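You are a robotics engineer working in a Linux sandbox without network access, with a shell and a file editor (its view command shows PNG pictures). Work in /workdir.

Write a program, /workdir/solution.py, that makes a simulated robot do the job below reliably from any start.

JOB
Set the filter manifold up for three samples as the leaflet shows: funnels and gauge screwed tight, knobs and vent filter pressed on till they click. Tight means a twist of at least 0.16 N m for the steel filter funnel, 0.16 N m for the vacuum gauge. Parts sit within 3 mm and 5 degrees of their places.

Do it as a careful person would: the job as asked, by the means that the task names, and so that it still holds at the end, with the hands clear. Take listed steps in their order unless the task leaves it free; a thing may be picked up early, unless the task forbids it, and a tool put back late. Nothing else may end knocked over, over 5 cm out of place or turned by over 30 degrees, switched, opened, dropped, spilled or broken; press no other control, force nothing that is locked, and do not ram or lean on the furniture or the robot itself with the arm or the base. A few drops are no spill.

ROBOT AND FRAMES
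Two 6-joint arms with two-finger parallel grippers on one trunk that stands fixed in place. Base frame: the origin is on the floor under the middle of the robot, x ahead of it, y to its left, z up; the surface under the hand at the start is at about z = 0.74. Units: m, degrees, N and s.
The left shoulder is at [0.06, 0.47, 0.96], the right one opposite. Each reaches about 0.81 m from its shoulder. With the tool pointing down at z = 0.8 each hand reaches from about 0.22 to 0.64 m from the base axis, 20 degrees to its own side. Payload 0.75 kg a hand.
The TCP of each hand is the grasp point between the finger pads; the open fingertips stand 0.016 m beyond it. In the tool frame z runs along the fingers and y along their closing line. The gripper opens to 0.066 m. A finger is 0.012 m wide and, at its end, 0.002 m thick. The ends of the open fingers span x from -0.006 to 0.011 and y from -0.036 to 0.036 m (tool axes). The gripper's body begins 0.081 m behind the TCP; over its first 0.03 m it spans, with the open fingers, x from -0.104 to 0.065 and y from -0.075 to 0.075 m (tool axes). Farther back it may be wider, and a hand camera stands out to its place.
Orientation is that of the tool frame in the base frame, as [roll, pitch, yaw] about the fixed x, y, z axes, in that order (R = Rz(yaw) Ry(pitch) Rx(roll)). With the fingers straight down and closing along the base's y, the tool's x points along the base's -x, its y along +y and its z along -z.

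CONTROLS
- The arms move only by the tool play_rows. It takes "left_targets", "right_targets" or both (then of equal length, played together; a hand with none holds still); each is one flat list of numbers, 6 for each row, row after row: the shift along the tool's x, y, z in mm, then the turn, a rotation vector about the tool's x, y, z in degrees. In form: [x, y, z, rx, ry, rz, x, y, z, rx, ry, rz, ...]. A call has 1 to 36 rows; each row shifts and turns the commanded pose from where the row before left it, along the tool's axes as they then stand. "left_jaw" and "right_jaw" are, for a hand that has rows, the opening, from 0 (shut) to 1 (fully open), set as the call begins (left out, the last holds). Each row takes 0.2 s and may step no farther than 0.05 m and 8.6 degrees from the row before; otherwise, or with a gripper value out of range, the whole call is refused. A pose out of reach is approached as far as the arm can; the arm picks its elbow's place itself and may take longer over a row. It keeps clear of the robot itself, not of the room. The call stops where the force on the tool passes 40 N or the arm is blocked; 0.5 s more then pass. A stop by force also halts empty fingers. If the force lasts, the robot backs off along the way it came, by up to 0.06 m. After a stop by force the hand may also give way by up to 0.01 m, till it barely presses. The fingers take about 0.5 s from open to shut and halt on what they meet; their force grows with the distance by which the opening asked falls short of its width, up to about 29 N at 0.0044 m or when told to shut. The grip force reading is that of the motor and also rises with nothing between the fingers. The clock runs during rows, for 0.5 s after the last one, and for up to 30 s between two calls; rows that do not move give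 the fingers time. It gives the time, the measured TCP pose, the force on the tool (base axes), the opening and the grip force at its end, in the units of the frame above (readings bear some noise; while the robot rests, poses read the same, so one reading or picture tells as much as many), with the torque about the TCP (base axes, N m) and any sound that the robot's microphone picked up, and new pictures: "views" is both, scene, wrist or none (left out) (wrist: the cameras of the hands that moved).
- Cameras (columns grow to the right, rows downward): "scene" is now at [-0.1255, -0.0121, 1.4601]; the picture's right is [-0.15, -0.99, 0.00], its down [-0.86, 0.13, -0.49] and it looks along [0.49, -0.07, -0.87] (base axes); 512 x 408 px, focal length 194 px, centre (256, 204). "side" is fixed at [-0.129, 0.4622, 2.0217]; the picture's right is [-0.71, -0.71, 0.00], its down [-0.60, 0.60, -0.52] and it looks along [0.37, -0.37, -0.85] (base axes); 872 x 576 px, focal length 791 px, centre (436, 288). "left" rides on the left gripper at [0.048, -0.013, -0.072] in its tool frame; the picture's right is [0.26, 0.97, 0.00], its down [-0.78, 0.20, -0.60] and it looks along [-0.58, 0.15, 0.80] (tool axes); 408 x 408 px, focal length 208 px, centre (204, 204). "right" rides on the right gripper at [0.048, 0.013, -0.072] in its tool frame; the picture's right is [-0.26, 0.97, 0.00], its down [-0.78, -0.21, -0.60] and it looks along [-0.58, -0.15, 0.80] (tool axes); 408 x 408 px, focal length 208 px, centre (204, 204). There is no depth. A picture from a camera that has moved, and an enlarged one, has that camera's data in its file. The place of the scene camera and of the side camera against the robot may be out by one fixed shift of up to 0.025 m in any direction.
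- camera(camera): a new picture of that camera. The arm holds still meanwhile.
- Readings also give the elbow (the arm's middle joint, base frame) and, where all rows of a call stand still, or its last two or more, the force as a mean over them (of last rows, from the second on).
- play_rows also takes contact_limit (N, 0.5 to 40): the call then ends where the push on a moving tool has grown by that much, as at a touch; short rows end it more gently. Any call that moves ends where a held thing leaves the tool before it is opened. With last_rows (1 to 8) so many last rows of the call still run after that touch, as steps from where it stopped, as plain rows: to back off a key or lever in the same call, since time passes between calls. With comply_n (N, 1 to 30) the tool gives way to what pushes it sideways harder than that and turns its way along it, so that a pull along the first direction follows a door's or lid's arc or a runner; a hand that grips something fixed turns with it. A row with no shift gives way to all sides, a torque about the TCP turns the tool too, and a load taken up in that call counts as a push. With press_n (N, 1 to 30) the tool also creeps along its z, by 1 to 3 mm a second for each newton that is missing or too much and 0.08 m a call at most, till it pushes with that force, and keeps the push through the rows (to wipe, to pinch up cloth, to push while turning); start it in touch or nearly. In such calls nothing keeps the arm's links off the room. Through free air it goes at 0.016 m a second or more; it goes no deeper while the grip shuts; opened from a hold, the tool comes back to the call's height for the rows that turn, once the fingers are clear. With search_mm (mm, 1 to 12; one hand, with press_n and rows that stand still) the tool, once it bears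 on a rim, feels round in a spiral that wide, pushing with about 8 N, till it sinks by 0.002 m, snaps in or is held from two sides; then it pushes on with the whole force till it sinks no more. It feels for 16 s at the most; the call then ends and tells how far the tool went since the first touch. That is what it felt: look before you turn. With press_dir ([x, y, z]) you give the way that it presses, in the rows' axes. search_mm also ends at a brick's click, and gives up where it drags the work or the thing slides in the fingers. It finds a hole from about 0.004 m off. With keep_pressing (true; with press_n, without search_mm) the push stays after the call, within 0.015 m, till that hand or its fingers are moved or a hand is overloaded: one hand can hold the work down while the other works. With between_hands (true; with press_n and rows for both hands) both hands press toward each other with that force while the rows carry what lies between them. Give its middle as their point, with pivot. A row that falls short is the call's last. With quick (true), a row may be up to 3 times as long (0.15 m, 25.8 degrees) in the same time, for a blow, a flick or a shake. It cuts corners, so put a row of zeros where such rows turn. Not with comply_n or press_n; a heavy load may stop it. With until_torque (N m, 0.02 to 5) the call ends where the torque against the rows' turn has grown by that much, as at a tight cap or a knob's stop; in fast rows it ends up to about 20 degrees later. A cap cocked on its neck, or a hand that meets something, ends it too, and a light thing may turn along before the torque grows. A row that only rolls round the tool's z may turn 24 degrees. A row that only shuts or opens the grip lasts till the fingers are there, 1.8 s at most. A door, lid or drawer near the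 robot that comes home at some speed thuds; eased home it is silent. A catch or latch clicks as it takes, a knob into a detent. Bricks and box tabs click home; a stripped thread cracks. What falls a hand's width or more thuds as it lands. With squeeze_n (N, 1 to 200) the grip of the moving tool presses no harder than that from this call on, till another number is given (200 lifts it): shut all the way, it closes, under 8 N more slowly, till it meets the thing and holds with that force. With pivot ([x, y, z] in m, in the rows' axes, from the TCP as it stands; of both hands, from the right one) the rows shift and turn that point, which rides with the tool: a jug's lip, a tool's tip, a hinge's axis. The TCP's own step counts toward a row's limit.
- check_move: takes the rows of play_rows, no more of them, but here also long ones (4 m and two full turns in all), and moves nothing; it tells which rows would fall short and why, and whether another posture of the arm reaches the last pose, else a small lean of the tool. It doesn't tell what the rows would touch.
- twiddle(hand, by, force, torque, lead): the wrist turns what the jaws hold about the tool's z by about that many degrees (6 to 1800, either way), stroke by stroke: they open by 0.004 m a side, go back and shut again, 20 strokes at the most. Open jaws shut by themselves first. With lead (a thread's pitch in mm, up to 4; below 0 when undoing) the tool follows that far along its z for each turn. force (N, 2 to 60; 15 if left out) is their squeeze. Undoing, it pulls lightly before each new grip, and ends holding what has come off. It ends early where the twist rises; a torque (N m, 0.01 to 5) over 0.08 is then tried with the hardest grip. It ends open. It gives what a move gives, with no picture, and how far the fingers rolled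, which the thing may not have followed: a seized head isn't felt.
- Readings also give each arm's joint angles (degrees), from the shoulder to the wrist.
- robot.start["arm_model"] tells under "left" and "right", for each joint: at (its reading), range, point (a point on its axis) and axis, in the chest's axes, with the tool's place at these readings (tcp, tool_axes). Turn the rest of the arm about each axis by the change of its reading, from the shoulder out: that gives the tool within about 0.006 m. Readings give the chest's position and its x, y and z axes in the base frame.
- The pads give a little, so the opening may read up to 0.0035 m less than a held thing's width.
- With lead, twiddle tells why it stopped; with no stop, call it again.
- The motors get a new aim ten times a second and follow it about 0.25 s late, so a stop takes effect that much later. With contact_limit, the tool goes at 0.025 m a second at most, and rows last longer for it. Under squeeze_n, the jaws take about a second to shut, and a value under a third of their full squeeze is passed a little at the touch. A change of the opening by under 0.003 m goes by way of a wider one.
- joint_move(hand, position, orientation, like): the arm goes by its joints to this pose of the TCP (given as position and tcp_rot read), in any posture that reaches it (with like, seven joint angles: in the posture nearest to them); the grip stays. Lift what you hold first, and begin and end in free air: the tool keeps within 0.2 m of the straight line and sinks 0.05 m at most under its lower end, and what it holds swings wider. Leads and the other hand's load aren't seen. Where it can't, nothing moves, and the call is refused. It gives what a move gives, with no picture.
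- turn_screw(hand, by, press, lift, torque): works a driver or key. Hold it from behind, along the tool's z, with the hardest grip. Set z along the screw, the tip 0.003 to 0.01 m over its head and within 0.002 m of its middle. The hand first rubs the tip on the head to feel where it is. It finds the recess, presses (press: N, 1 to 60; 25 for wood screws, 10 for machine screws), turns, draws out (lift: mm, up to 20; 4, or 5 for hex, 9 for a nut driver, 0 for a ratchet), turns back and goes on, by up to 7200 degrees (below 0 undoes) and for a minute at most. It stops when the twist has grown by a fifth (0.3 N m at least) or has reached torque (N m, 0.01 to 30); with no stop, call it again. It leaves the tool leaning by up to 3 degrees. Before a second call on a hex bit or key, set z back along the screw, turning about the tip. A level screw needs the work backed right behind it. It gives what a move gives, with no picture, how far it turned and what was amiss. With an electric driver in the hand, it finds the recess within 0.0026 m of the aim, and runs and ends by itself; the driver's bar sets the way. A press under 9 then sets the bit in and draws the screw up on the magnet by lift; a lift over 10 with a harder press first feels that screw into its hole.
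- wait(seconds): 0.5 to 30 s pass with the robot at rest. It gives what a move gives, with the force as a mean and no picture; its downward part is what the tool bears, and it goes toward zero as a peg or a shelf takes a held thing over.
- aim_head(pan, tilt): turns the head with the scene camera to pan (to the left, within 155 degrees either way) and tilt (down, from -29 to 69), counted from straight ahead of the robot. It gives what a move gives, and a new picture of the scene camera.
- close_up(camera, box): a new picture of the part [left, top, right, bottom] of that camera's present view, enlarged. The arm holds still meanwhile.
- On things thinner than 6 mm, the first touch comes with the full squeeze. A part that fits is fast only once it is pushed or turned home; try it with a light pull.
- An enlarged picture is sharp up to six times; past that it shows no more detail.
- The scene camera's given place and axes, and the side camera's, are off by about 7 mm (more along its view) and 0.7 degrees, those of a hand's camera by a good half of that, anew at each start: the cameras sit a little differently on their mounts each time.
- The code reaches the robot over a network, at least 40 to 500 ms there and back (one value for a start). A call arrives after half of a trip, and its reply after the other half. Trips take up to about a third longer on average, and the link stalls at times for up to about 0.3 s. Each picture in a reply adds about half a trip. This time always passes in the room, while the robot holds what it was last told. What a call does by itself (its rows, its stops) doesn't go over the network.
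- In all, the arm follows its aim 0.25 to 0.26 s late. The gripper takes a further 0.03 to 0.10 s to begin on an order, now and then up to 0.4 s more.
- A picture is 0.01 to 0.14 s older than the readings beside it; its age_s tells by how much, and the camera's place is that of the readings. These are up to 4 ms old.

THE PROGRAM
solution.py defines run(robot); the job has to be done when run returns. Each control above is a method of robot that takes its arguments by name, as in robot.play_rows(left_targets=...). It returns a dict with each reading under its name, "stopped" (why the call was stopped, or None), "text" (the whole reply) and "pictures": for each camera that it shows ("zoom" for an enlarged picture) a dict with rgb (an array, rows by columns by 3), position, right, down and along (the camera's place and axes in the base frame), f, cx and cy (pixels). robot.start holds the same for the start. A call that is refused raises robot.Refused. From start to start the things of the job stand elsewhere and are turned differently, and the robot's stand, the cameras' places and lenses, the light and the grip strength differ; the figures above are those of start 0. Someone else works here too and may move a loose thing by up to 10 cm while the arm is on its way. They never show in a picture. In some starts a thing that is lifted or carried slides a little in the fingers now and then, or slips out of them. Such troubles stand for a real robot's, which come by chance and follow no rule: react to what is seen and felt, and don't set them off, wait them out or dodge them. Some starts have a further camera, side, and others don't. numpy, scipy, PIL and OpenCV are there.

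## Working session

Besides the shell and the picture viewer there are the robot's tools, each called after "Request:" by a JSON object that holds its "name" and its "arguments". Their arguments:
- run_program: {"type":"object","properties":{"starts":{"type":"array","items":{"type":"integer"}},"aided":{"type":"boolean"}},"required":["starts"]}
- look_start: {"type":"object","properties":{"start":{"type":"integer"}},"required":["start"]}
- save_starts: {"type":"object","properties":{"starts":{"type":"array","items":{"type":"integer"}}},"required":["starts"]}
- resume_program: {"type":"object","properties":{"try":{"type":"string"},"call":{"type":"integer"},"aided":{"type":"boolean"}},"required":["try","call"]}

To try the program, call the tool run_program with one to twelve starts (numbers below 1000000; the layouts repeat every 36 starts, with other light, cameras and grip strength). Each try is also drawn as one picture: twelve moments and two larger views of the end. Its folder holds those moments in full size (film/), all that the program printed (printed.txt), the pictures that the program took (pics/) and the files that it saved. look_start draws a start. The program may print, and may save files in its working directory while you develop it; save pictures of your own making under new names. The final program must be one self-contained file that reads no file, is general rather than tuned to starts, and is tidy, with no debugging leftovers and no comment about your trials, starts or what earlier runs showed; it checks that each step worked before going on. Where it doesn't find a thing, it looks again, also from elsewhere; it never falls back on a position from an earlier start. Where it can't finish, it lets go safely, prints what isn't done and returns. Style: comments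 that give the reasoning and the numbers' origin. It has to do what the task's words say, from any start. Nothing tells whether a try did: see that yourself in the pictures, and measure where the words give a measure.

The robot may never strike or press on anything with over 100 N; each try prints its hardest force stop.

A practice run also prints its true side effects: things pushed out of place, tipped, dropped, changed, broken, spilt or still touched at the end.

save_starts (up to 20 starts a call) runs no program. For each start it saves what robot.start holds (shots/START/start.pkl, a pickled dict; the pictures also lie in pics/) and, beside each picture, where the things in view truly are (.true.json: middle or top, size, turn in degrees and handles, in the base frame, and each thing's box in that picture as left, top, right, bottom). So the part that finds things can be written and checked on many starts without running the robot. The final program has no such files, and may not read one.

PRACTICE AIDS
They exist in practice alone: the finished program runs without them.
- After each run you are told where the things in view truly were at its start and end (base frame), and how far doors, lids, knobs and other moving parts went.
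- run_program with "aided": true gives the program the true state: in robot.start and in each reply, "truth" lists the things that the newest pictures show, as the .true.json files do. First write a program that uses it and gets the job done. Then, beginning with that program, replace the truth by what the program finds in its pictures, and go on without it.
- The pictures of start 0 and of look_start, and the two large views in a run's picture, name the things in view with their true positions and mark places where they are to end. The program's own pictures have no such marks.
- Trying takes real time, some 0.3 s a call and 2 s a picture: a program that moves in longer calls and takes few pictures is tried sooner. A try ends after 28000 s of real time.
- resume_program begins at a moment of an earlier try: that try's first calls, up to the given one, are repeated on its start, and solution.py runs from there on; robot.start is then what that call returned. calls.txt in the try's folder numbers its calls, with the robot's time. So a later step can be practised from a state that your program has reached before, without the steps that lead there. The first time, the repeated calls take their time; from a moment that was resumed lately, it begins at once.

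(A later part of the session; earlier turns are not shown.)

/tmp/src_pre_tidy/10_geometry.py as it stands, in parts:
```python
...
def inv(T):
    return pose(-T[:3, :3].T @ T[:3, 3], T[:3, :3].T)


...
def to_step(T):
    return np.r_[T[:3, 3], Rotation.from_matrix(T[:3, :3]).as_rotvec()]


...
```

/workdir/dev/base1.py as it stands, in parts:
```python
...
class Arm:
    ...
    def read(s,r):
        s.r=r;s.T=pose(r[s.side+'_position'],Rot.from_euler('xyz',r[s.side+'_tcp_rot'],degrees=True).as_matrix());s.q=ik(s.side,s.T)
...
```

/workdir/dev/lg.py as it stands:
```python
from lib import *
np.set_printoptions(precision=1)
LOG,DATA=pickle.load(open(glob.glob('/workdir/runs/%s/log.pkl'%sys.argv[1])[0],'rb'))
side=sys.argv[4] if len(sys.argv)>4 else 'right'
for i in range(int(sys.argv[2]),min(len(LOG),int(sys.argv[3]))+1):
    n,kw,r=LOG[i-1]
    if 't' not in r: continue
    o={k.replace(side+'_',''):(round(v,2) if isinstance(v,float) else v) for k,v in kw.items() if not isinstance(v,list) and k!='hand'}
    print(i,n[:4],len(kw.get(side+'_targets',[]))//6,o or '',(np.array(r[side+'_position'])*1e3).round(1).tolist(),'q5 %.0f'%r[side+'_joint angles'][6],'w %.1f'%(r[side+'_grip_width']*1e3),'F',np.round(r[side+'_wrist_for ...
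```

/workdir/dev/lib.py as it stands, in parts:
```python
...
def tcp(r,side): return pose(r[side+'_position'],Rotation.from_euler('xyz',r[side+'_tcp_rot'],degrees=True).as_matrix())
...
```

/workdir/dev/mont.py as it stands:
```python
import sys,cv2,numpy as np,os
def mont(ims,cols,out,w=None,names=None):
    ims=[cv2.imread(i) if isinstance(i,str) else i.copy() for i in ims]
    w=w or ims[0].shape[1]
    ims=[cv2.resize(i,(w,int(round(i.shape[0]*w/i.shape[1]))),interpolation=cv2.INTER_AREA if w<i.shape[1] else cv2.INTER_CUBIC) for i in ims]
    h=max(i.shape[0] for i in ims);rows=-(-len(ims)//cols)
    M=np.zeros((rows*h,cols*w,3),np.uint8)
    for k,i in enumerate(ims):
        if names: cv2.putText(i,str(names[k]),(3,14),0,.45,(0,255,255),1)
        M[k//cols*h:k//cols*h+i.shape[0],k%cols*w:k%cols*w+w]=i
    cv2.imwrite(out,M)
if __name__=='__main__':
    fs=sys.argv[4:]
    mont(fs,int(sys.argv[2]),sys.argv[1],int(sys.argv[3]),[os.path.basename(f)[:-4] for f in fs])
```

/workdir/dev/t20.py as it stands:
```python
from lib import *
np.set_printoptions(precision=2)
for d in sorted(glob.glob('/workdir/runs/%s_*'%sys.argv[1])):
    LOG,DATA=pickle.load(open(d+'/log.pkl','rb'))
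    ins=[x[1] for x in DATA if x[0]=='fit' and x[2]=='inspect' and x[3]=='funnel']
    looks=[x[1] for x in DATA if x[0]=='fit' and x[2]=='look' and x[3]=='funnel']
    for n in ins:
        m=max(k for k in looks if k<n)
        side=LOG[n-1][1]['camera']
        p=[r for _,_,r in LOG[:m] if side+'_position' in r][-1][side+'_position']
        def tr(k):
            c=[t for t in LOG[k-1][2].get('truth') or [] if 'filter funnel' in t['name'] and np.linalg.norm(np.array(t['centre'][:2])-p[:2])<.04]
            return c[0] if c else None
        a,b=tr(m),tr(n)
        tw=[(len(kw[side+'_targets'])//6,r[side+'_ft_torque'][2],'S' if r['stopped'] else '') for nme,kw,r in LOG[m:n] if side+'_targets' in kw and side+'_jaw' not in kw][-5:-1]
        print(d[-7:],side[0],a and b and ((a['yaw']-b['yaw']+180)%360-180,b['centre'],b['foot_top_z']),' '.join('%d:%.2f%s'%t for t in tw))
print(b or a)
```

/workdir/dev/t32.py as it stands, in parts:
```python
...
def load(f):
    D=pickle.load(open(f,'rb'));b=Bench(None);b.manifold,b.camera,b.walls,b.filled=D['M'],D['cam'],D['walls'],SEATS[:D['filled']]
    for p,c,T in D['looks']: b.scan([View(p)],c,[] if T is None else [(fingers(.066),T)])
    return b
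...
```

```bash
    for kind in kinds:
        size = min(kind.radius, kind.height / 2) / MM
        blot = [(0.3 * size, size, "not table"), (0.8 * size, size, "not table")]
        lies = [(tilt, heading) for tilt in kind.falls for heading in range(0, 360, 15 if tilt < 180 else 360)]
        for place in likely_places(view, camera, kind.extent, blot, count=60):
            at = view.project(apply(inv(camera), place + Z * size * MM))
            # A blot's middle may be 2 cm off its part's.
            if sample(taken, at[None, None]) or not possible(place + 0.02 * X):
                continue
            rough = [match_blot(view, camera, kind, kind.resting(place, *lie), 0.8 * kind.extent, ground)
                     for lie in lies]
            least = max(0.3, 0.8 * max(match for match, _ in rough))
            for T in (T for match, T in rough if match > least):
                f = fit(view, [(kind.shape, HERE)], inv(camera) @ T, lying(kind, T, 4), screens, tries=5)
                # Steel mirrors the blue, so that even a true match may be no better than 0.6.
                # In a tie with a standing part, that one is the likelier.
                match, _ = match_blot(view, camera, kind, camera @ f.T, 0, ground)
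                score = 0.95 * outline_score(view, kind, f, screens) * np.sqrt(min(1, match / 0.6))
                if possible(apply(camera @ f.T, kind.middle)):
                    yield Sighting(score, kind, camera @ f.T, view, camera)


def best_sightings(found, wanted, known):
    """Takes the best of the sightings that don't contradict one another;
    wanted tells how many of each kind."""
    taken = []
    for s in sorted(found, key=lambda s: -s.score):
        # A part in plain sight scores 0.5 or more, a chance likeness seldom 0.3.
        if s.score < 0.3 or sum(t.kind is s.kind for t in taken) >= wanted[s.kind]:
            continue
        others = known + [(t.kind.shape, t.pose) for t in taken]
        screens = [(shape, inv(s.camera) @ T) for shape, T in others]
        middles = [T[:3, 3] for _, T in known] + [apply(t.pose, t.kind.middle) for t in taken]
        apart = norm((middles - apply(s.pose, s.kind.middle))[:, :2], axis=1).min() > s.kind.radius + 8 * MM
        if apart and (lean(s.pose) > 1 or paint_share(s.view, s.kind, inv(s.camera) @ s.pose, screens)):
            taken.append(s)
    return taken


def find_manifold(views, assembly, askew):
    """The manifold's pose, turned by so many degrees at most, and the scene camera's, corrected
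    so that the manifold stands level on the table; None if no picture shows it."""
    rough = []
    # Its outline is slid 60 pixels each way from each of twelve points of each picture.
    for view, u, v in product(views, (0.3, 0.5, 0.7), (0.15, 0.38, 0.62, 0.85)):
        middle = view.size * (u, v)
        guess = inv(view.told) @ pose(on_table(view, view.told, middle))
        points, ways = outline(view, assembly, guess, pixels=10)
        for yaw in range(-askew, askew + 1, 3):
            score = view.shift_scores(*view.trace(guess @ pose(rotation=turn(Z, yaw)), points, ways), 60)
            (spot, value), = peaks(score, 4, 1)
            place = on_table(view, view.told, middle + spot - 60)
            rough.append((value * len(points), view, pose(place, turn(Z, yaw))))
    fits = []
    for _, view, T in sorted(rough, key=lambda r: -r[0])[:5]:
        guess = inv(view.told) @ T
        # The camera's stated errors, and those of the rough search.
        cov = spread(15, 0.7, inv(guess)) + sliding(15, 2)
        fits.append(fit(view, assembly, guess, cov, tries=40))
    best = max(fits, key=lambda f: f.count * f.share)
    if best.share < 0.55:
        return None
    level = levelled(views[0].told @ best.T, TABLE)
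    return level, level @ inv(best.T)
EOF
cat > src/70_job.py <<'EOF'


# --------------------------------------------------------------------------
# The job
# --------------------------------------------------------------------------

# The task asks for 0.16 N m. The joints' friction shows in the reading by up to 0.1, so
# that FIRM proves it; the thread's end stop reads above HARD.
FIRM, HARD = 0.25, 0.45
# With this squeeze (N) the pads slip just beyond HARD, so that they can't strip a thread.
TURNING_GRIP = 18
ATTEMPTS = 7  # for each seat


class Job:
    def __init__(self, robot):
        self.robot = robot
        self.bench = Bench(robot)
        self.left, self.right = self.arms = Arm(robot, "left"), Arm(robot, "right")
        self.tried, self.failed = [], []  # the grips of this attempt at a seat, and of those before

    def assemble(self):
        self.prepare()
        for seat in SEATS:
            self.failed = []
            for attempt in range(ATTEMPTS):
                self.tried = []
                try:
                    if attempt:
                        self.survey(seat, attempt)
                    self.install(seat)
                    break
                except (Trouble, self.robot.Refused) as trouble:
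                    print(f"Setback: {trouble}.")
                    self.failed += self.tried
                    self.clear_hands()
            else:
                raise Trouble(f"the {seat.kind.name} could not be fitted")

    def prepare(self):
        for arm in self.arms:
            arm.set_aim(arm.parked)
        self.bench.locate()
        # Each hand looks at the manifold from its own side, well above the funnels.
        self.calibrate(self.left, (-0.1, 0.27, 0.2), yaw=-75)
        self.calibrate(self.right, (-0.08, -0.08, 0.18), yaw=45)
        self.sweep()

    def install(self, seat):
        """Fills a seat, or goes on with the part that is on it already."""
        kind, begun = seat.kind, False
        if self.bench.unchecked:
            grip = cheapest(self.puts(seat))
            self.pick(self.bench.unchecked, grip)
            self.bench.unchecked = None
            # What may have caught on its thread or stem must not be pulled off again.
            begun = kind.fixing != "laid" and self.offset(grip.arm, seat)[2] < seat.thread + 3 * MM
        else:
            grip = self.fetch(seat)
            self.tried.append(grip)
        arm = grip.arm
        arm.heard = ""
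        if not begun:
            self.lower(arm, seat, grip.yaw)
        try:
            if kind.fixing == "pressed":
                self.press_home(arm, seat)
            if kind.fixing == "screwed":
                self.screw_home(arm, seat, grip, begun)
        finally:
            self.let_go(arm)
            self.sight_seat(arm, seat, expected=True)
        self.inspect(arm, seat)

    def inspect(self, arm, seat):
        """Counts a seat as done if its part is seen within the task's 3 mm and 5 degrees."""
        bench, kind = self.bench, seat.kind
        if not bench.unchecked:
            raise Trouble(f"the {kind.name} is not seen on its seat")
        off = inv(bench.place(seat)) @ bench.unchecked.pose
        if norm(apply(off, kind.middle) - kind.middle) > 3 * MM or lean(off) > 5:
            raise Trouble(f"the {kind.name} does not sit right")
        if kind.fixing == "pressed" and arm.click == "pop":
            raise Trouble(f"the {kind.name} has popped loose")
        bench.loose.remove(bench.unchecked)
        bench.filled.append(seat)
        bench.unchecked = None

    # ---- Getting about

    def travel(self, arm, goal, opening=None):
        other = self.left if arm is self.right else self.right
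        # Only one arm at a time may be swung toward the middle.
        if other.q[0] * other.sign < -12 and goal[0] * arm.sign < -12:
            self.park(other)
        arm.follow(route(arm, goal, opening or 0, self.bench.posts(), self.bench.edge), opening=opening)

    def park(self, arm):
        if norm(arm.q - arm.parked) > 5:
            self.travel(arm, arm.parked)

    def clear_hands(self):
        """Puts down what the hands still hold and parks them; after a stop, once more."""
        for arm, _ in product(self.arms, range(2)):
            try:
                if arm.load:
                    self.put_aside(arm)
                self.park(arm)
            except (Trouble, self.robot.Refused) as trouble:
                print(f"Setback: {trouble}.")

    # ---- Looking. At its true pose, half or more of a thing's edges are found; by chance, a third at most.

    def calibrate(self, arm, place, yaw):
        """Finds how a hand's camera sits, and by the manifold how far the arm's readings are out."""
        first = View(self.robot.start["pictures"][arm.side])
        for shift, more in ((0, 0), (0.04, 25), (-0.02, -25)):
            lookout = pose(place + (X - Z) * shift, turn(Z, yaw + more) @ DOWN)
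            self.travel(arm, arm.joints(self.bench.manifold @ lookout), FULLY_OPEN)
            view = arm.view()
            with suppress(Trouble):
                arm.find_camera([first, view])
                self.sight_manifold(arm, view, tries=200)
                return
        raise Trouble(f"the {arm.side} camera does not show the fingers and the manifold")

    def survey(self, seat, attempt):
        """After a setback anything may have moved: searches the table and the seat anew."""
        bench, kind = self.bench, seat.kind
        views = bench.close_ups()
        bench.follow_manifold(views)
        expected, bench.unchecked = bool(bench.unchecked), None
        bench.looks, bench.found = [], []
        bench.scan(views, bench.camera)
        if kind in bench.take_stock():
            _, arm, tilt, yaw = cheapest(self.puts(seat))
            above = raised(bench.place(seat), seat.entry + kind.height - kind.tip + 0.02)
            self.travel(arm, arm.joints(tool_for(above, yaw, grip_pose(kind, tilt))), open_for(kind))
            self.sight_seat(arm, seat, expected)
        self.sweep(aside=(-0.09, 0, 0.09)[attempt % 3])
        bench.find_fallen()

    def sweep(self, aside=0):
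        """Looks with the hands for what the scene camera doesn't show, first under the plate's edge.
        From 21 cm up, these pictures overlap and cover the arms' reach."""
        for x, y in [(0.26, y) for y in (-0.68, -0.38, -0.1, 0.2)] + [(0.46, y) for y in (0.15, -0.25, -0.65)]:
            if not self.bench.take_stock():
                return
            arm = self.left if y > 0 else self.right
            self.travel(arm, arm.joints(pose((x, y + aside, TABLE + 0.21) + arm.errors[:3], DOWN)), FULLY_OPEN)
            self.bench.scan([arm.view()], arm.camera, [(fingers(arm.opening), arm.tool)])
        self.bench.take_stock()

    def sight_manifold(self, arm, view, tries=30, shaken=False):
        """Finds the hand's place against the manifold. That stands loose, so tightening may shift it."""
        bench = self.bench
        for doubt, count in ((sliding(3, 1) if shaken else sliding(0.3, 0.05), tries), (sliding(12, 4), 200)):
            f = arm.sight(view, bench.assembly(), bench.manifold, doubt, bench.loose_things(), count)
            if f.share > 0.42:
                bench.manifold = levelled(arm.learn(f, bench.manifold, doubt), TABLE)
                return
        raise Trouble(f"the {arm.side} camera does not show the manifold")

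    def sight_part(self, arm, part, tries, least):
        """Finds a part from close by; the scene camera places it to about 5 mm."""
        doubt = lying(part.kind, part.pose, 5) if part.fallen else sliding(5)
        others = self.bench.fixed_things() + self.bench.loose_things(but=part)
        f = arm.sight(arm.view(), [(part.kind.shape, HERE)], part.pose, doubt, others, tries)
        if f.share < least:
            raise Trouble(f"the {part.kind.name} is not where it was")
        part.pose = arm.learn(f, part.pose, doubt)

    @staticmethod
    def sight_load(arm, view):
        """Finds how the load sits in the fingers; if it has slid, by a wider search."""
        kind = arm.load.kind
        pads = pose(apply(inv(arm.held), Z * 0.01))

        def look(held, aside, down, degrees, tries):
            # The pads leave it free only to slide between them and to swing about their closing line.
            cov = spread((aside, 0.4, down), (1, degrees, 0.3), pads)
            return fit(view, [(kind.shape, HERE)], inv(arm.mount) @ held, cov, arm.screens([])[:1], tries)

        f = look(arm.held, 1.5, 1.5, 3, tries=12)
        if f.share < 0.55 or f.surprise > 2:
            f = max(f, look(arm.held @ pose(-6 * MM * Z), 3, 7, 6, tries=90), key=lambda f: f.share)
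        if f.share < 0.4 and arm.load.fallen:
            # Held from the side, its weight may have swung it far.
            swung = [pads @ pose(rotation=turn(Y, angle)) @ inv(pads) for angle in range(-60, 61, 10)]
            f = max((look(arm.held @ T, 4, 4, 4, tries=40) for T in swung), key=lambda f: f.share)
        if f.share < 0.4 or arm.opening < kind.width / 2:
            raise Trouble(f"the {kind.name} has slipped")
        arm.held = arm.mount @ f.T

    def sight_seat(self, arm, seat, expected):
        """Looks whether a part is on this seat, and how; it becomes the unchecked one."""
        bench, kind, view = self.bench, seat.kind, arm.view()
        part = Part(kind, bench.place(seat))
        bench.loose.append(part)
        self.sight_manifold(arm, view, shaken=kind.fixing == "screwed")

        def look(height, cov, tries):
            guess = inv(arm.camera) @ raised(bench.place(seat), height)
            return fit(view, [(kind.shape, HERE)], guess, cov, arm.screens([]), tries)

        f, perched = look(0, spread(1.5, 2), tries=6), look(4 * MM, spread(3, 5), tries=60)
        if perched.share > f.share + 0.1:
            f = perched
        # Its outline is like that of the part beneath, so where no hand has left it, the colour must agree.
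        if f.share > 0.35 if expected else f.share > 0.45 and paint_share(view, kind, f.T, arm.screens([])) > 0.3:
            part.pose, bench.unchecked = arm.camera @ f.T, part
        else:
            bench.loose.remove(part)

    # ---- Planning

    def varied(self, options):
        """Makes grips like those that failed dearer, so that the next attempt has another view."""
        def likeness(grip):
            return sum(g.arm is grip.arm and abs((g.yaw - grip.yaw + 180) % 360 - 180) < 40 for g in self.failed)

        return [grip._replace(cost=grip.cost + 0.7 * likeness(grip)) for grip in options]

    def grips_at(self, part, T):
        return grips(self.arms, part.kind, T, self.bench.posts(but=part), rise=0.04)

    def puts(self, seat):
        """The grips at a seat. An upright hand works most exactly, and screwing wants long strokes."""
        bench, kind = self.bench, seat.kind
        puts = grips(self.arms, kind, bench.place(seat), bench.posts(but=bench.unchecked), seat.entry + 0.02)
        if not puts:
            raise Trouble(f"no hand can reach the seat of the {kind.name}")
        puts = [g._replace(cost=g.cost + (g.tilt / 20) ** 2) for g in self.varied(puts)]
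        if kind.fixing == "screwed":
            puts = [g._replace(cost=g.cost + (g.tilt / 15) ** 2 + 60 / (g.yaw - low + 15) + 300 / (high - low + 1))
                    for g in puts for low, high in [stroke(puts, g)]]
        return puts

    def best_view(self, arm, seat):
        """Of the grips at a seat that suit the load, the one from which the camera sees the manifold best.
        Near edges count most, and the tube's flanks not at all: they say nothing about places along it."""
        found = []
        for grip in alike(self.puts(seat), arm.grip):
            T = inv(tool_for(raised(seat.pose, seat.entry), grip.yaw, arm.held) @ arm.mount)
            points, ways = outline(arm.last_view, self.bench.assembly(), T, arm.screens([]), pixels=8)
            worth = np.sum((0.15 / apply(T, points[abs(ways[:, 1]) < 0.999])[:, 2]) ** 2)
            found.append(grip._replace(cost=grip.cost + 25 / np.sqrt(worth + 1)))
        if not found:
            raise Trouble(f"the {seat.kind.name} can't be seated in this grip")
        return cheapest(found)

    def spots(self, part, take, put):
        """Free spots of the table, 6 cm apart. First come those that have room, keep
        off the edge and are within easy reach, about 0.5 m, for the hands of both grips."""
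        bench, posts = self.bench, self.bench.posts(but=part)
        xs = np.arange(bench.edge + 0.04, bench.manifold[0, 3] + 0.16, 0.01)
        spots = np.array(list(product(xs, bench.manifold[1, 3] + np.arange(-0.45, 0.45, 0.01), [TABLE])))
        room = (cdist(spots[:, :2], posts[:, :2]) - posts[:, 2]).min(1) - part.kind.radius
        first, second = [norm(spots[:, :2] - grip.arm.shoulder[:2], axis=1) for grip in (take, put)]
        worth = np.minimum(room, 0.1 if part.fallen else 0.05)
        worth -= 0.4 * np.maximum(bench.edge + 0.08 - spots[:, 0], 0)
        worth -= np.maximum(second - 0.54, 0) + 0.1 * abs(first - 0.5)
        worth -= np.maximum(first - 0.56 - HAND * np.sin(np.radians(abs(take.tilt))), 0) / 2
        worth[room < 0.015] = -np.inf
        while np.isfinite(worth.max()):
            spot = spots[worth.argmax()]
            worth[norm(spots - spot, axis=1) < 0.06] = -np.inf
            yield spot

    def via(self, part, takes, T, puts):
        """The way to get from one of the takes to one of the puts by putting the
        part down at T in between, as (cost, take, put, T); or None."""
        there = self.grips_at(part, T)
        first, second = cheapest(transfers(takes, there)), cheapest(transfers(there, puts))
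        return first and second and (first[0] + second[0], *first[1:], T)

    def relay(self, part, takes, puts):
        """The best of three such ways over free spots of the table."""
        spots = self.spots(part, cheapest(takes), cheapest(puts))
        return cheapest(islice(filter(None, (self.via(part, takes, pose(spot), puts) for spot in spots)), 3))

    def stand_up(self, part, takes):
        """The next move that rights a fallen part. The wrist can swing it upright
        only from some headings; from the others, it is laid round first."""
        ways = []
        for spot in islice(self.spots(part, cheapest(takes), cheapest(takes)), 6):
            upright = self.grips_at(part, pose(spot))
            ways += [(*way, pose(spot)) for way in transfers(takes, upright)]
            ways += [self.via(part, takes, part.kind.resting(spot, 90, heading), upright)
                     for heading in range(0, 360, 30)]
        return cheapest(filter(None, ways))

    def plan(self, kind, puts):
        """Which part to take, and how: (cost, take, put, spot, part). With a
        spot, it is to be put down there for the other hand or a better grip."""
        found = []
        for part in self.bench.loose:
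            if part.kind is kind and (takes := self.varied(self.grips_at(part, part.pose))):
                if part.fallen:
                    way = self.stand_up(part, takes)
                else:
                    found += [(*way, None, part) for way in transfers(takes, puts)]
                    # A relay adds two grips, of which each costs 1.6 at the least.
                    direct = found and cheapest(found)[0] <= cheapest(takes).cost + cheapest(puts).cost + 3.2
                    way = None if direct else self.relay(part, takes, puts)
                if way:
                    found.append((*way, part))
        if not found:
            raise Trouble(f"no {kind.name} is in sight and in reach")
        return cheapest(found)

    # ---- Taking and putting down

    def fetch(self, seat):
        """Gets a part for a seat into a hand that can fit it; gives the grip for that.
        Righting a part and handing it over take four moves at the most."""
        puts = self.puts(seat)
        for _ in range(5):
            _, take, put, spot, part = self.plan(seat.kind, puts)
            self.pick(part, take)
            if spot is None:
                return self.best_view(take.arm, seat)
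            self.put_down(take.arm, spot, put.yaw)
        raise Trouble(f"the {seat.kind.name} does not get within reach")

    def pick(self, part, grip):
        arm, kind = grip.arm, part.kind
        self.tried.append(grip)
        held = grip_pose(kind, grip.tilt)

        def grasp(height):
            return raised(tool_for(part.pose, grip.yaw, held), height)

        clear = depth(kind, grasp(0), held)
        self.travel(arm, arm.joints(grasp(clear + 0.02)), open_for(kind))
        self.sight_part(arm, part, tries=30, least=0.45)
        arm.follow(arm.line(grasp(clear + 8 * MM)) + arm.line(grasp(4 * MM), grasp(clear + 8 * MM)))
        # The second look is in the hand's shadow, where fewer edges show.
        self.sight_part(arm, part, tries=6, least=0.37)
        arm.steer(grasp(0), within=(1.5, 1))
        arm.held = inv(arm.tool) @ tool_for(part.pose, grip.yaw, HERE)
        arm.held[1, 3] = 0  # the fingers centre it
        arm.jaws(0)
        if not arm.grips(kind):
            self.open_and_rise(arm, kind)
            raise Trouble(f"the fingers missed the {kind.name}")
        arm.load, arm.grip = part, grip
        self.bench.loose.remove(part)

    def put_down(self, arm, spot, yaw):
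        part = arm.load
        self.travel(arm, arm.joints(tool_for(raised(spot, HOVER), yaw, arm.held)))
        self.sight_load(arm, arm.view())
        # The soft joints turn 2 mm too deep into a light touch.
        arm.move(tool_for(raised(spot, -2 * MM), yaw, arm.held), free=False)
        self.let_go(arm)
        part.pose = spot
        self.bench.loose.append(part)

    def put_aside(self, arm):
        """Lets a load down on a free spot by touch, since it may have slid by any amount."""
        try:
            arm.relax()
            if arm.opening > arm.load.kind.width / 2:
                way = self.relay(arm.load, [arm.grip], [arm.grip])
                put, spot = way[2:] if way else (arm.grip, arm.load.pose)
                self.travel(arm, arm.joints(tool_for(raised(spot, HOVER), put.yaw, arm.held)))
                arm.press(3, rows=10)
        finally:
            self.let_go(arm)

    def let_go(self, arm):
        kind, arm.load = arm.load.kind, None
        self.open_and_rise(arm, kind)

    @staticmethod
    def open_and_rise(arm, kind):
        arm.jaws(open_for(kind))
        arm.follow(lifted(arm, arm.q, arm.tool[2, 3] + depth(kind, arm.tool, arm.held) + 0.015), free=False)

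    # ---- Fitting

    def offset(self, arm, seat):
        """Where the load is, counted from its seat."""
        return (inv(self.bench.place(seat)) @ arm.tool @ arm.held)[:3, 3]

    def lower(self, arm, seat, yaw):
        """Lines the load up over its seat by sight and lets it down. Load and manifold are found
        in one picture, so that the camera's errors cancel. If it lands on a rim, it is lifted again."""
        def goal(height):
            return tool_for(raised(self.bench.place(seat), height), yaw, arm.held)

        def look():
            view = arm.view()
            self.sight_load(arm, view)
            self.sight_manifold(arm, view)

        self.travel(arm, arm.joints(goal(seat.entry + HOVER)))
        for _ in range(3):
            look()
            arm.move(goal(seat.entry + 5 * MM))
            look()
            arm.steer(goal(seat.entry + 1.5 * MM), within=(0.9, 2))
            if seat.entry - seat.thread > 0.015:
                # On a funnel's long way down, the hand is lined up once more.
                arm.steer(goal(seat.thread + 5 * MM), within=(1, 2.5), free=False)
            if seat.kind.fixing == "laid":
                arm.steer(goal(0), within=(0.8, 1.2), free=False)
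            else:
                arm.move(goal(seat.thread - 2 * MM), free=False)
            if self.offset(arm, seat)[2] > seat.thread + 1.5 * MM:
                # A light push tells a rim from joints that merely stick.
                arm.press(5, rows=6)
            if self.offset(arm, seat)[2] < seat.thread + 2 * MM:
                return
            arm.move(goal(seat.entry + 0.012), free=False)
        raise Trouble(f"the {seat.kind.name} does not go onto its seat")

    @staticmethod
    def press_home(arm, seat):
        """Pushes ever harder till the click. The microphone can miss
        that; then a light pull tells whether the part is fast."""
        for newtons in (9, 13, 16):
            arm.press(newtons, rows=5)
            if arm.click == "snap":
                return
            home = arm.tool
            arm.move(raised(home, 4 * MM), free=False)
            if arm.tool[2, 3] < home[2, 3] + 1.5 * MM:
                arm.relax()
                arm.heard = ""
                return
            arm.move(home, free=False)
        raise Trouble(f"the {seat.kind.name} does not click home")

    def screw_home(self, arm, seat, grip, begun):
        """Turns the load clockwise, stroke by stroke, till it is tight. The turn is
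        about the thread's own axis, so that a tilted hand can do it too."""
        kind, axis = seat.kind, self.bench.place(seat)
        low, high = stroke(grips([arm], kind, axis, self.bench.posts(), seat.thread + 5 * MM, [grip.tilt]), grip)
        yaw, whole = grip.yaw, 360 * kind.turns
        to_go = whole * np.clip(self.offset(arm, seat)[2] / seat.thread, 0, 1) if begun else whole

        def at(angle, left, lower=0):
            return tool_for(raised(axis, seat.thread * max(left, 0) / whole - lower), angle, arm.held)

        def turn_by(degrees, **options):
            """Bears down by 2 mm to keep the thread engaged; gives the degrees that the hand has turned."""
            steps = np.linspace(0, degrees, 2 + int(degrees / 7.1))[1:]
            aims, _ = arm.leads([arm.joints(at(yaw - step, to_go - step, 2 * MM)) for step in steps])
            arm.rows(aims[1:], **options)
            return -np.degrees(to_step(inv(at(yaw, 0) @ arm.held) @ arm.tool @ arm.held)[5])

        arm.jaws(0, TURNING_GRIP)
        firm = 0  # the steps since the twist has passed FIRM
        for _ in range(300):
            if yaw - low < 7:
                arm.jaws(open_for(kind))
                arm.held = grip_pose(kind, grip.tilt)
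                arm.follow([arm.joints(at(angle, to_go)) for angle in np.linspace(yaw, high, 60)])
                yaw = high
                arm.jaws(0, TURNING_GRIP)
            # Two turns too many mean that the thread has not caught.
            if to_go < -720 or not arm.grips(kind):
                break
            # A stop on torque comes up to 20 degrees late, so the end is felt for in single rows.
            if begun or firm or to_go < 40 or arm.reply["stopped"]:
                turned = turn_by(7)
            else:
                turned = turn_by(min(yaw - low, to_go - 28, 160), until_torque=FIRM)
            yaw, to_go = yaw - turned, to_go - turned
            # On a part that turns no more, the fingers slip or walk off sideways and drag the manifold.
            walked = norm(self.offset(arm, seat)[:2]) > 4 * MM
            firm = firm + 1 if arm.twist > FIRM or (firm and (walked or to_go < 40)) else 0
            if (firm >= 2 and (walked or arm.twist > HARD)) or (firm >= 5 and arm.twist > FIRM):
                arm.relax()
                return
        raise Trouble(f"the {kind.name} does not get tight")
EOF
cat > /tmp/ed.py <<'EOF'
exec(open('/workdir/dev/sub.py').read())
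sub('src/70_job.py',("ATTEMPTS = 7  # for each seat\n","# A load waits so high over its place while it is looked at: near enough to see both, yet clear if it has slid.\nHOVER = 0.022\nATTEMPTS = 7  # for each seat\n"))
sub('src/50_arm.py',
("""        self.mount = pose((0.0483""","""        # Drawn in and turned aside, out of the scene camera's view of the table.
        self.parked = np.array([8 if side == "left" else -45, -18, 121, 0, 77, 0])
        # The camera's stated place on the hand, till find_camera knows better.
        self.mount = pose((0.0483"""),
("opening / 0.066","opening / FULLY_OPEN"),
("""    hand = np.degrees([np.arctan2(R[1, 0], -R[2, 0]), np.arccos(R[0, 0].clip(-1, 1)), np.arctan2(R[0, 1], R[0, 2])])
    return np.r_[base, shoulder, slope + 90 - shoulder, hand]""","""    hand = np.arctan2(R[1, 0], -R[2, 0]), np.arccos(R[0, 0].clip(-1, 1)), np.arctan2(R[0, 1], R[0, 2])
    return np.r_[base, shoulder, slope + 90 - shoulder, np.degrees(hand)]"""),
("""        aims = [q for a, b in zip([self.aim, *aims], aims) for q in np.linspace(a, b, 2 + int(row_length(a, b) / 0.97))[1:]]
""","""        # A row that is too long is split.
        aims = [q for a, b in zip([self.aim, *aims], aims)
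                for q in np.linspace(a, b, 2 + int(row_length(a, b) / 0.97))[1:]]
"""),
("""            options[self.side + "_targets"] = np.c_[steps[:, :3] / MM, np.degrees(steps[:, 3:])].ravel().tolist()
""","""            targets = np.c_[steps[:, :3] / MM, np.degrees(steps[:, 3:])]
            options[self.side + "_targets"] = targets.ravel().tolist()
"""),
("if borne or norm(miss[:2]) < within[0] and abs(miss[2]) < within[1]:","if borne or (norm(miss[:2]) < within[0] and abs(miss[2]) < within[1]):"))
s=open('/workdir/dev/harness.py').read()
if 'KINDS=' not in s: open('/workdir/dev/harness.py','w').write(s.replace("LOG=[];DATA=[]","LOG=[];DATA=[];KINDS=(KNOB, GAUGE, VENT, SUPPORT, HOLDER, RING, FUNNEL, LID)"))
s=open('/workdir/dev/lib.py').read()
if 'KINDS=' not in s: open('/workdir/dev/lib.py','w').write(s+"KINDS=(KNOB, GAUGE, VENT, SUPPORT, HOLDER, RING, FUNNEL, LID)\n")
EOF
python /tmp/ed.py; ./build.sh; awk 'length>110{print FILENAME":"FNR": "length}' src/*.py; grep -n "KINDS" src/*.py
cd dev; cat > t42.py <<'EOF'
from replay import *
for d in sorted(glob.glob('../runs/02[01]_*'))[int(sys.argv[1])::2]:
    R=Fake(d);R.n=2;b=Bench(R);b.locate();print(d[8:],'man %.3f edge %.3f  true edge %.3f'%(b.manifold[0,3],b.edge,b.manifold[0,3]-.235),len(b.walls),len(b.loose))
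EOF
python t42.py 0 > /tmp/o0 2>&1 & python t42.py 1 > /tmp/o1 2>&1; wait; cat /tmp/o0 /tmp/o1
```

```text
src/45_finding.py:132: 111
src/50_arm.py:127: 112
src/50_arm.py:150: 111
src/50_arm.py:161: 111
src/50_arm.py:233: 119
src/70_job.py:12: 111
src/70_job.py:148: 111
src/70_job.py:152: 111
src/70_job.py:212: 114
src/70_job.py:222: 113
src/70_job.py:237: 115
src/70_job.py:442: 113
020_start40 man 0.386 edge 0.225  true edge 0.151 255 19
020_start46 man 0.442 edge 0.230  true edge 0.207 207 20
020_start49 man 0.372 edge 0.210  true edge 0.137 268 20
020_start73 man 0.435 edge 0.225  true edge 0.200 191 20
020_start75 man 0.444 edge 0.235  true edge 0.209 179 20
020_start79 man 0.443 edge 0.235  true edge 0.208 200 19
021_start108 man 0.414 edge 0.200  true edge 0.179 252 20
021_start42 man 0.376 edge 0.215  true edge 0.141 220 20
021_start80 man 0.440 edge 0.235  true edge 0.205 177 20
021_start82 man 0.420 edge 0.205  true edge 0.185 179 20
021_start84 man 0.475 edge 0.250  true edge 0.240 198 20
021_start88 man 0.432 edge 0.220  true edge 0.197 184 20
020_start42 man 0.376 edge 0.215  true edge 0.141 220 20
020_start47 man 0.473 edge 0.245  true edge 0.238 138 20
020_start53 man 0.479 edge 0.250  true edge 0.244 136 19
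020_start74 man 0.431 edge 0.220  true edge 0.196 159 20
020_start77 man 0.503 edge 0.280  true edge 0.268 132 20
020_start86 man 0.426 edge 0.215  true edge 0.191 212 20
021_start109 man 0.447 edge 0.240  true edge 0.212 163 20
021_start75 man 0.444 edge 0.235  true edge 0.209 187 20
021_start81 man 0.444 edge 0.230  true edge 0.209 150 20
021_start83 man 0.472 edge 0.245  true edge 0.237 124 20
021_start87 man 0.455 edge 0.245  true edge 0.220 164 20
021_start89 man 0.492 edge 0.265  true edge 0.257 122 19
```

```bash
cd /workdir/dev && grep -h SCREWED ../runs/021_*/printed.txt | awk '{print $NF}' | sort -n | tr '\n' ' '; echo; grep -h SCREWED ../runs/021_start8[47]/printed.txt | cut -c1-150; python lg.py 021_start84 100 114 | cut -c1-140; grep -n "squeeze\|, 18)" e[4-7].py | head
```

```text
-0.16 -0.16 -0.14 -0.14 -0.11 -0.11 -0.10 -0.09 -0.07 -0.06 -0.05 -0.05 -0.04 -0.03 -0.00 0.00 0.02 0.04 0.04 0.05 0.05 0.05 0.05 0.05 0.06 0.06 0.06 0.07 0.07 0.07 0.08 0.09 0.10 0.10 0.10 0.10 0.11 0.12 0.13 0.13 0.13 0.16 0.17 0.20 
#160 t=404 SCREWED off [-0.8 -1.  -0.1] lean 0.4 w 42.6 g 18 F [1.6, -2.2, -0.6] tw 0.05
#475 t=1124 SCREWED off [ 0.1 -0.8  1.5] lean 0.3 w 55.1 g 16 F [5.4, 5.9, -0.2] tw -0.11
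#532 t=1275 SCREWED off [-0.1  6.7 -1.2] lean 0.9 w 54.8 g 17 F [3.0, 1.5, -3.5] tw 0.06
#590 t=1428 SCREWED off [ 3.2 -1.7  1.4] lean 0.6 w 54.3 g 16 F [0.2, -0.7, -0.5] tw -0.14
#116 t=281 SCREWED off [1.2 0.  1.5] lean 0.2 w 42.8 g 15 F [-0.7, 0.6, 0.6] tw -0.04
#356 t=775 SCREWED off [ 1.7  0.1 -2.1] lean 0.3 w 54.5 g 16 F [3.2, 1.7, -0.1] tw 0.10
#410 t=912 SCREWED off [-0.7 -1.1 -1.9] lean 0.3 w 54.9 g 16 F [1.2, 0.8, 0.1] tw -0.00
#462 t=1042 SCREWED off [-5.5  3.  -1.3] lean 1.1 w 54.9 g 14 F [-0.7, 0.5, 1.1] tw 0.04
100 play 0  [240.0, -651.6, 998.0] q5 -0 w 40.3 F [1, -1, 0] Mz 0.0  
101 play 0 {'squeeze_n': 18, 'left_jaw': 0.0} [240.0, -651.6, 998.0] q5 -0 w 40.3 F [1, 0, 1] Mz -0.01  
102 play 0 {'until_torque': 0.25} [239.9, -651.6, 998.0] q5 -0 w 40.3 F [0, -2, 0] Mz -0.03  
103 play 0 {'squeeze_n': 200, 'left_jaw': 0.91} [239.9, -651.6, 998.0] q5 -0 w 40.3 F [0, -1, 0] Mz -0.05  
104 play 0  [239.9, -651.6, 998.1] q5 -0 w 40.3 F [0, -1, 1] Mz -0.01  
105 play 0 {'squeeze_n': 18, 'left_jaw': 0.0} [239.9, -651.6, 998.1] q5 -0 w 40.3 F [0, -1, 0] Mz 0.0  
106 play 0 {'until_torque': 0.25} [239.9, -651.6, 998.2] q5 -0 w 40.3 F [1, 0, 0] Mz -0.03  
107 play 0 {'squeeze_n': 200, 'left_jaw': 0.91} [239.8, -651.6, 998.2] q5 -0 w 40.3 F [0, -1, 0] Mz -0.02  
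108 play 0  [239.8, -651.5, 998.2] q5 -0 w 40.3 F [0, 0, 1] Mz -0.01  
109 play 0 {'squeeze_n': 18, 'left_jaw': 0.0} [239.8, -651.5, 998.2] q5 -0 w 40.3 F [0, 0, 1] Mz -0.04  
110 play 0 {'until_torque': 0.25} [239.8, -651.5, 998.3] q5 -0 w 40.3 F [0, -1, 0] Mz 0.0  
111 play 0 {'squeeze_n': 200, 'left_jaw': 0.91} [239.8, -651.5, 998.3] q5 -0 w 40.3 F [0, 0, -1] Mz -0.04  
112 play 0  [239.8, -651.5, 998.3] q5 -0 w 40.3 F [0, 0, 0] Mz 0.0  
113 play 0 {'squeeze_n': 18, 'left_jaw': 0.0} [239.8, -651.5, 998.4] q5 -0 w 40.3 F [0, 0, 0] Mz 0.0  
114 play 0 {'until_torque': 0.25} [239.8, -651.5, 998.4] q5 -0 w 40.3 F [0, 0, -1] Mz 0.0  
```

```bash
cd /workdir/dev && cat > t43.py <<'EOF'
# final twists of each screwing, and degrees turned
from lib import *
import re
for d in sorted(glob.glob('../runs/%s_*'%sys.argv[1])):
    LOG,_=pickle.load(open(d+'/log.pkl','rb'));out=[];txt=open(d+'/printed.txt').read()
    for n in map(int,re.findall(r'#(\d+) t=\d+ SCREWED',txt)):
        side=LOG[n-1][1]['hand'];tw=[]
        m=max(k for k in map(int,re.findall(r'#(\d+) t=\d+ LOWERED',txt)) if k<n);turned=0;shut=True
        for i in range(m,n-1):
            nm,kw,r=LOG[i]
            if side+'_jaw' in kw: shut=kw[side+'_jaw']==0
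            if shut and side+'_position' in r and side+'_position' in LOG[i-1][2]: turned+=to_step(inv(tcp(LOG[i-1][2],side))@tcp(r,side))[3:]@tcp(r,side)[2,:3]*-57.3
        for nm,kw,r in LOG[n-5:n-1]: tw.append('%d'%round(-100*np.dot(r[side+'_ft_torque'],tcp(r,side)[:3,2])))
        out.append('%d:'%turned+','.join(tw))
    print(d[8:],' | '.join(out))
EOF
python t43.py 021; python t20.py 021 | cut -c1-150
```

```text
021_start108 1085:26,36,37,58 | 736:22,29,43,52 | 739:27,33,41,46 | 720:22,32,34,46
021_start109 1090:35,39,27,47 | 733:32,43,43,30 | 741:22,18,24,45 | 721:22,29,34,47
021_start42 1080:22,31,31,48 | 726:30,34,44,51 | 729:19,27,31,47 | 741:33,31,45,54
021_start75 1082:21,31,34,53 | 726:17,30,29,48 | 730:23,28,32,45 | 753:38,39,40,36
021_start80 1082:27,30,33,55 | 735:27,14,32,57 | 739:39,38,8,48 | 734:24,30,33,62
021_start81 1089:31,35,35,63 | 735:31,33,19,47 | 722:19,30,36,49 | 726:24,33,30,57
021_start82 1082:20,30,39,61
021_start83 1088:21,37,35,46 | 728:22,29,43,46 | 736:25,31,30,49
021_start84 1088:5,-3,-19,56 | 726:20,25,29,57 | 745:37,43,30,27 | 729:21,32,34,65
021_start87 1087:29,34,41,35 | 764:1,19,8,33 | 736:23,31,33,48 | 735:33,45,37,21
021_start88 1083:24,33,35,61 | 728:24,30,36,50 | 730:24,28,33,50 | 729:10,32,31,49
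021_start89 1081:21,29,35,53 | 736:27,34,21,26 | 722:22,32,35,49 | 737:30,17,35,30
tart108 r (-1.0, [0.435, -0.105, 0.844], [0.798, 0.89]) 1:0.29 1:0.38 1:0.38 1:0.53
tart108 r None 1:0.26 1:0.33 1:0.41 1:0.45
tart108 r (0.0, [0.435, -0.295, 0.844], [0.798, 0.89]) 1:0.21 1:0.31 1:0.34 1:0.47
tart109 r (0.0, [0.435, -0.105, 0.844], [0.798, 0.89]) 1:0.32 1:0.43 1:0.43 1:0.30
tart109 r None 1:0.22 1:0.17 1:0.24 1:0.45
tart109 r (0.0, [0.435, -0.295, 0.844], [0.798, 0.89]) 1:0.21 1:0.29 1:0.34 1:0.47
start42 r (0.0, [0.385, -0.155, 0.844], [0.798, 0.89]) 1:0.31 1:0.34 1:0.44 1:0.51
start42 r None 1:0.19 1:0.27 1:0.31 1:0.47
start42 r (0.0, [0.385, -0.345, 0.844], [0.798, 0.89]) 1:0.34 1:0.31 1:0.45 1:0.54
start75 r (1.0, [0.435, -0.105, 0.844], [0.798, 0.89]) 1:0.21 1:0.33 1:0.33 1:0.50
start75 r None 1:0.23 1:0.28 1:0.32 1:0.46
start75 r None 9:-0.02 5:-0.01 24:0.05S 9:-0.03
start75 r (0.0, [0.435, -0.295, 0.844], [0.798, 0.89]) 1:0.38 1:0.39 1:0.40 1:0.36
start80 r (0.0, [0.435, -0.155, 0.844], [0.798, 0.89]) 1:0.27 1:0.14 1:0.32 1:0.57
start80 r None 1:0.39 1:0.38 1:0.08 1:0.48
start80 r (1.0, [0.435, -0.345, 0.844], [0.798, 0.89]) 1:0.24 1:0.30 1:0.33 1:0.62
start81 r (0.0, [0.435, -0.155, 0.844], [0.798, 0.89]) 1:0.31 1:0.33 1:0.19 1:0.47
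start81 r None 1:0.19 1:0.30 1:0.36 1:0.49
start81 r (0.0, [0.435, -0.345, 0.844], [0.798, 0.89]) 1:0.24 1:0.33 1:0.30 1:0.57
start83 r (0.0, [0.485, -0.155, 0.844], [0.798, 0.89]) 1:0.31 1:0.37 1:0.47 1:0.48
start83 r None 9:0.04 5:0.03 23:-0.02S 9:-0.02
start83 r None 4:0.00 4:0.00 23:0.04S 9:0.00
start83 r (0.0, [0.485, -0.25, 0.844], [0.798, 0.89]) 1:0.25 1:0.31 1:0.30 1:0.49
start83 r (0.0, [0.485, -0.25, 0.844], [0.798, 0.89]) 1:0.31 1:0.30 1:0.49 9:-0.03
start83 r (0.0, [0.485, -0.25, 0.844], [0.798, 0.89]) 1:0.49 9:-0.03 24:-0.02 27:-0.03
start83 r (0.0, [0.485, -0.25, 0.844], [0.798, 0.89]) 24:-0.02 27:-0.03 17:0.03 31:-0.02
start83 r (0.0, [0.485, -0.25, 0.844], [0.798, 0.89]) 17:0.03 31:-0.02 17:0.05 24:-0.04
start83 r (0.0, [0.485, -0.25, 0.844], [0.798, 0.89]) 17:0.05 24:-0.04 17:0.02 27:-0.02
start83 r (0.0, [0.485, -0.25, 0.844], [0.798, 0.89]) 17:0.02 27:-0.02 17:0.01 31:0.02
start84 r (0.0, [0.485, -0.055, 0.844], [0.798, 0.89]) 1:0.26 1:0.34 1:0.36 1:0.64
start84 r None 1:0.36 1:0.43 1:0.31 1:0.28
start84 r (0.0, [0.485, -0.245, 0.844], [0.798, 0.89]) 1:0.21 1:0.33 1:0.35 1:0.65
start87 r (0.0, [0.435, -0.155, 0.844], [0.798, 0.89]) 21:-0.02 1:0.19 1:0.08 1:0.33
start87 r (0.0, [0.435, -0.25, 0.844], [0.798, 0.89]) 1:0.23 1:0.31 1:0.33 1:0.48
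start87 r None 1:0.33 1:0.45 1:0.37 1:0.21
start88 r (0.0, [0.435, -0.105, 0.844], [0.798, 0.89]) 1:0.24 1:0.30 1:0.36 1:0.50
start88 r None 1:0.25 1:0.29 1:0.32 1:0.50
start88 r (0.0, [0.435, -0.295, 0.844], [0.798, 0.89]) 1:0.10 1:0.32 1:0.31 1:0.49
start89 r None 1:0.28 1:0.34 1:0.21 1:0.26
start89 r (0.0, [0.485, -0.25, 0.844], [0.798, 0.89]) 1:0.22 1:0.32 1:0.35 1:0.49
start89 r (0.0, [0.485, -0.345, 0.844], [0.798, 0.89]) 1:0.30 1:0.17 1:0.35 1:0.30
{'name': 'steel filter funnel', 'centre': [0.485, -0.345, 0.844], 'size': [0.058, 0.057, 0.092], 'yaw': 58.0, 'tilt': 0, 'foot_top_z': [0.798, 0.89]}
```

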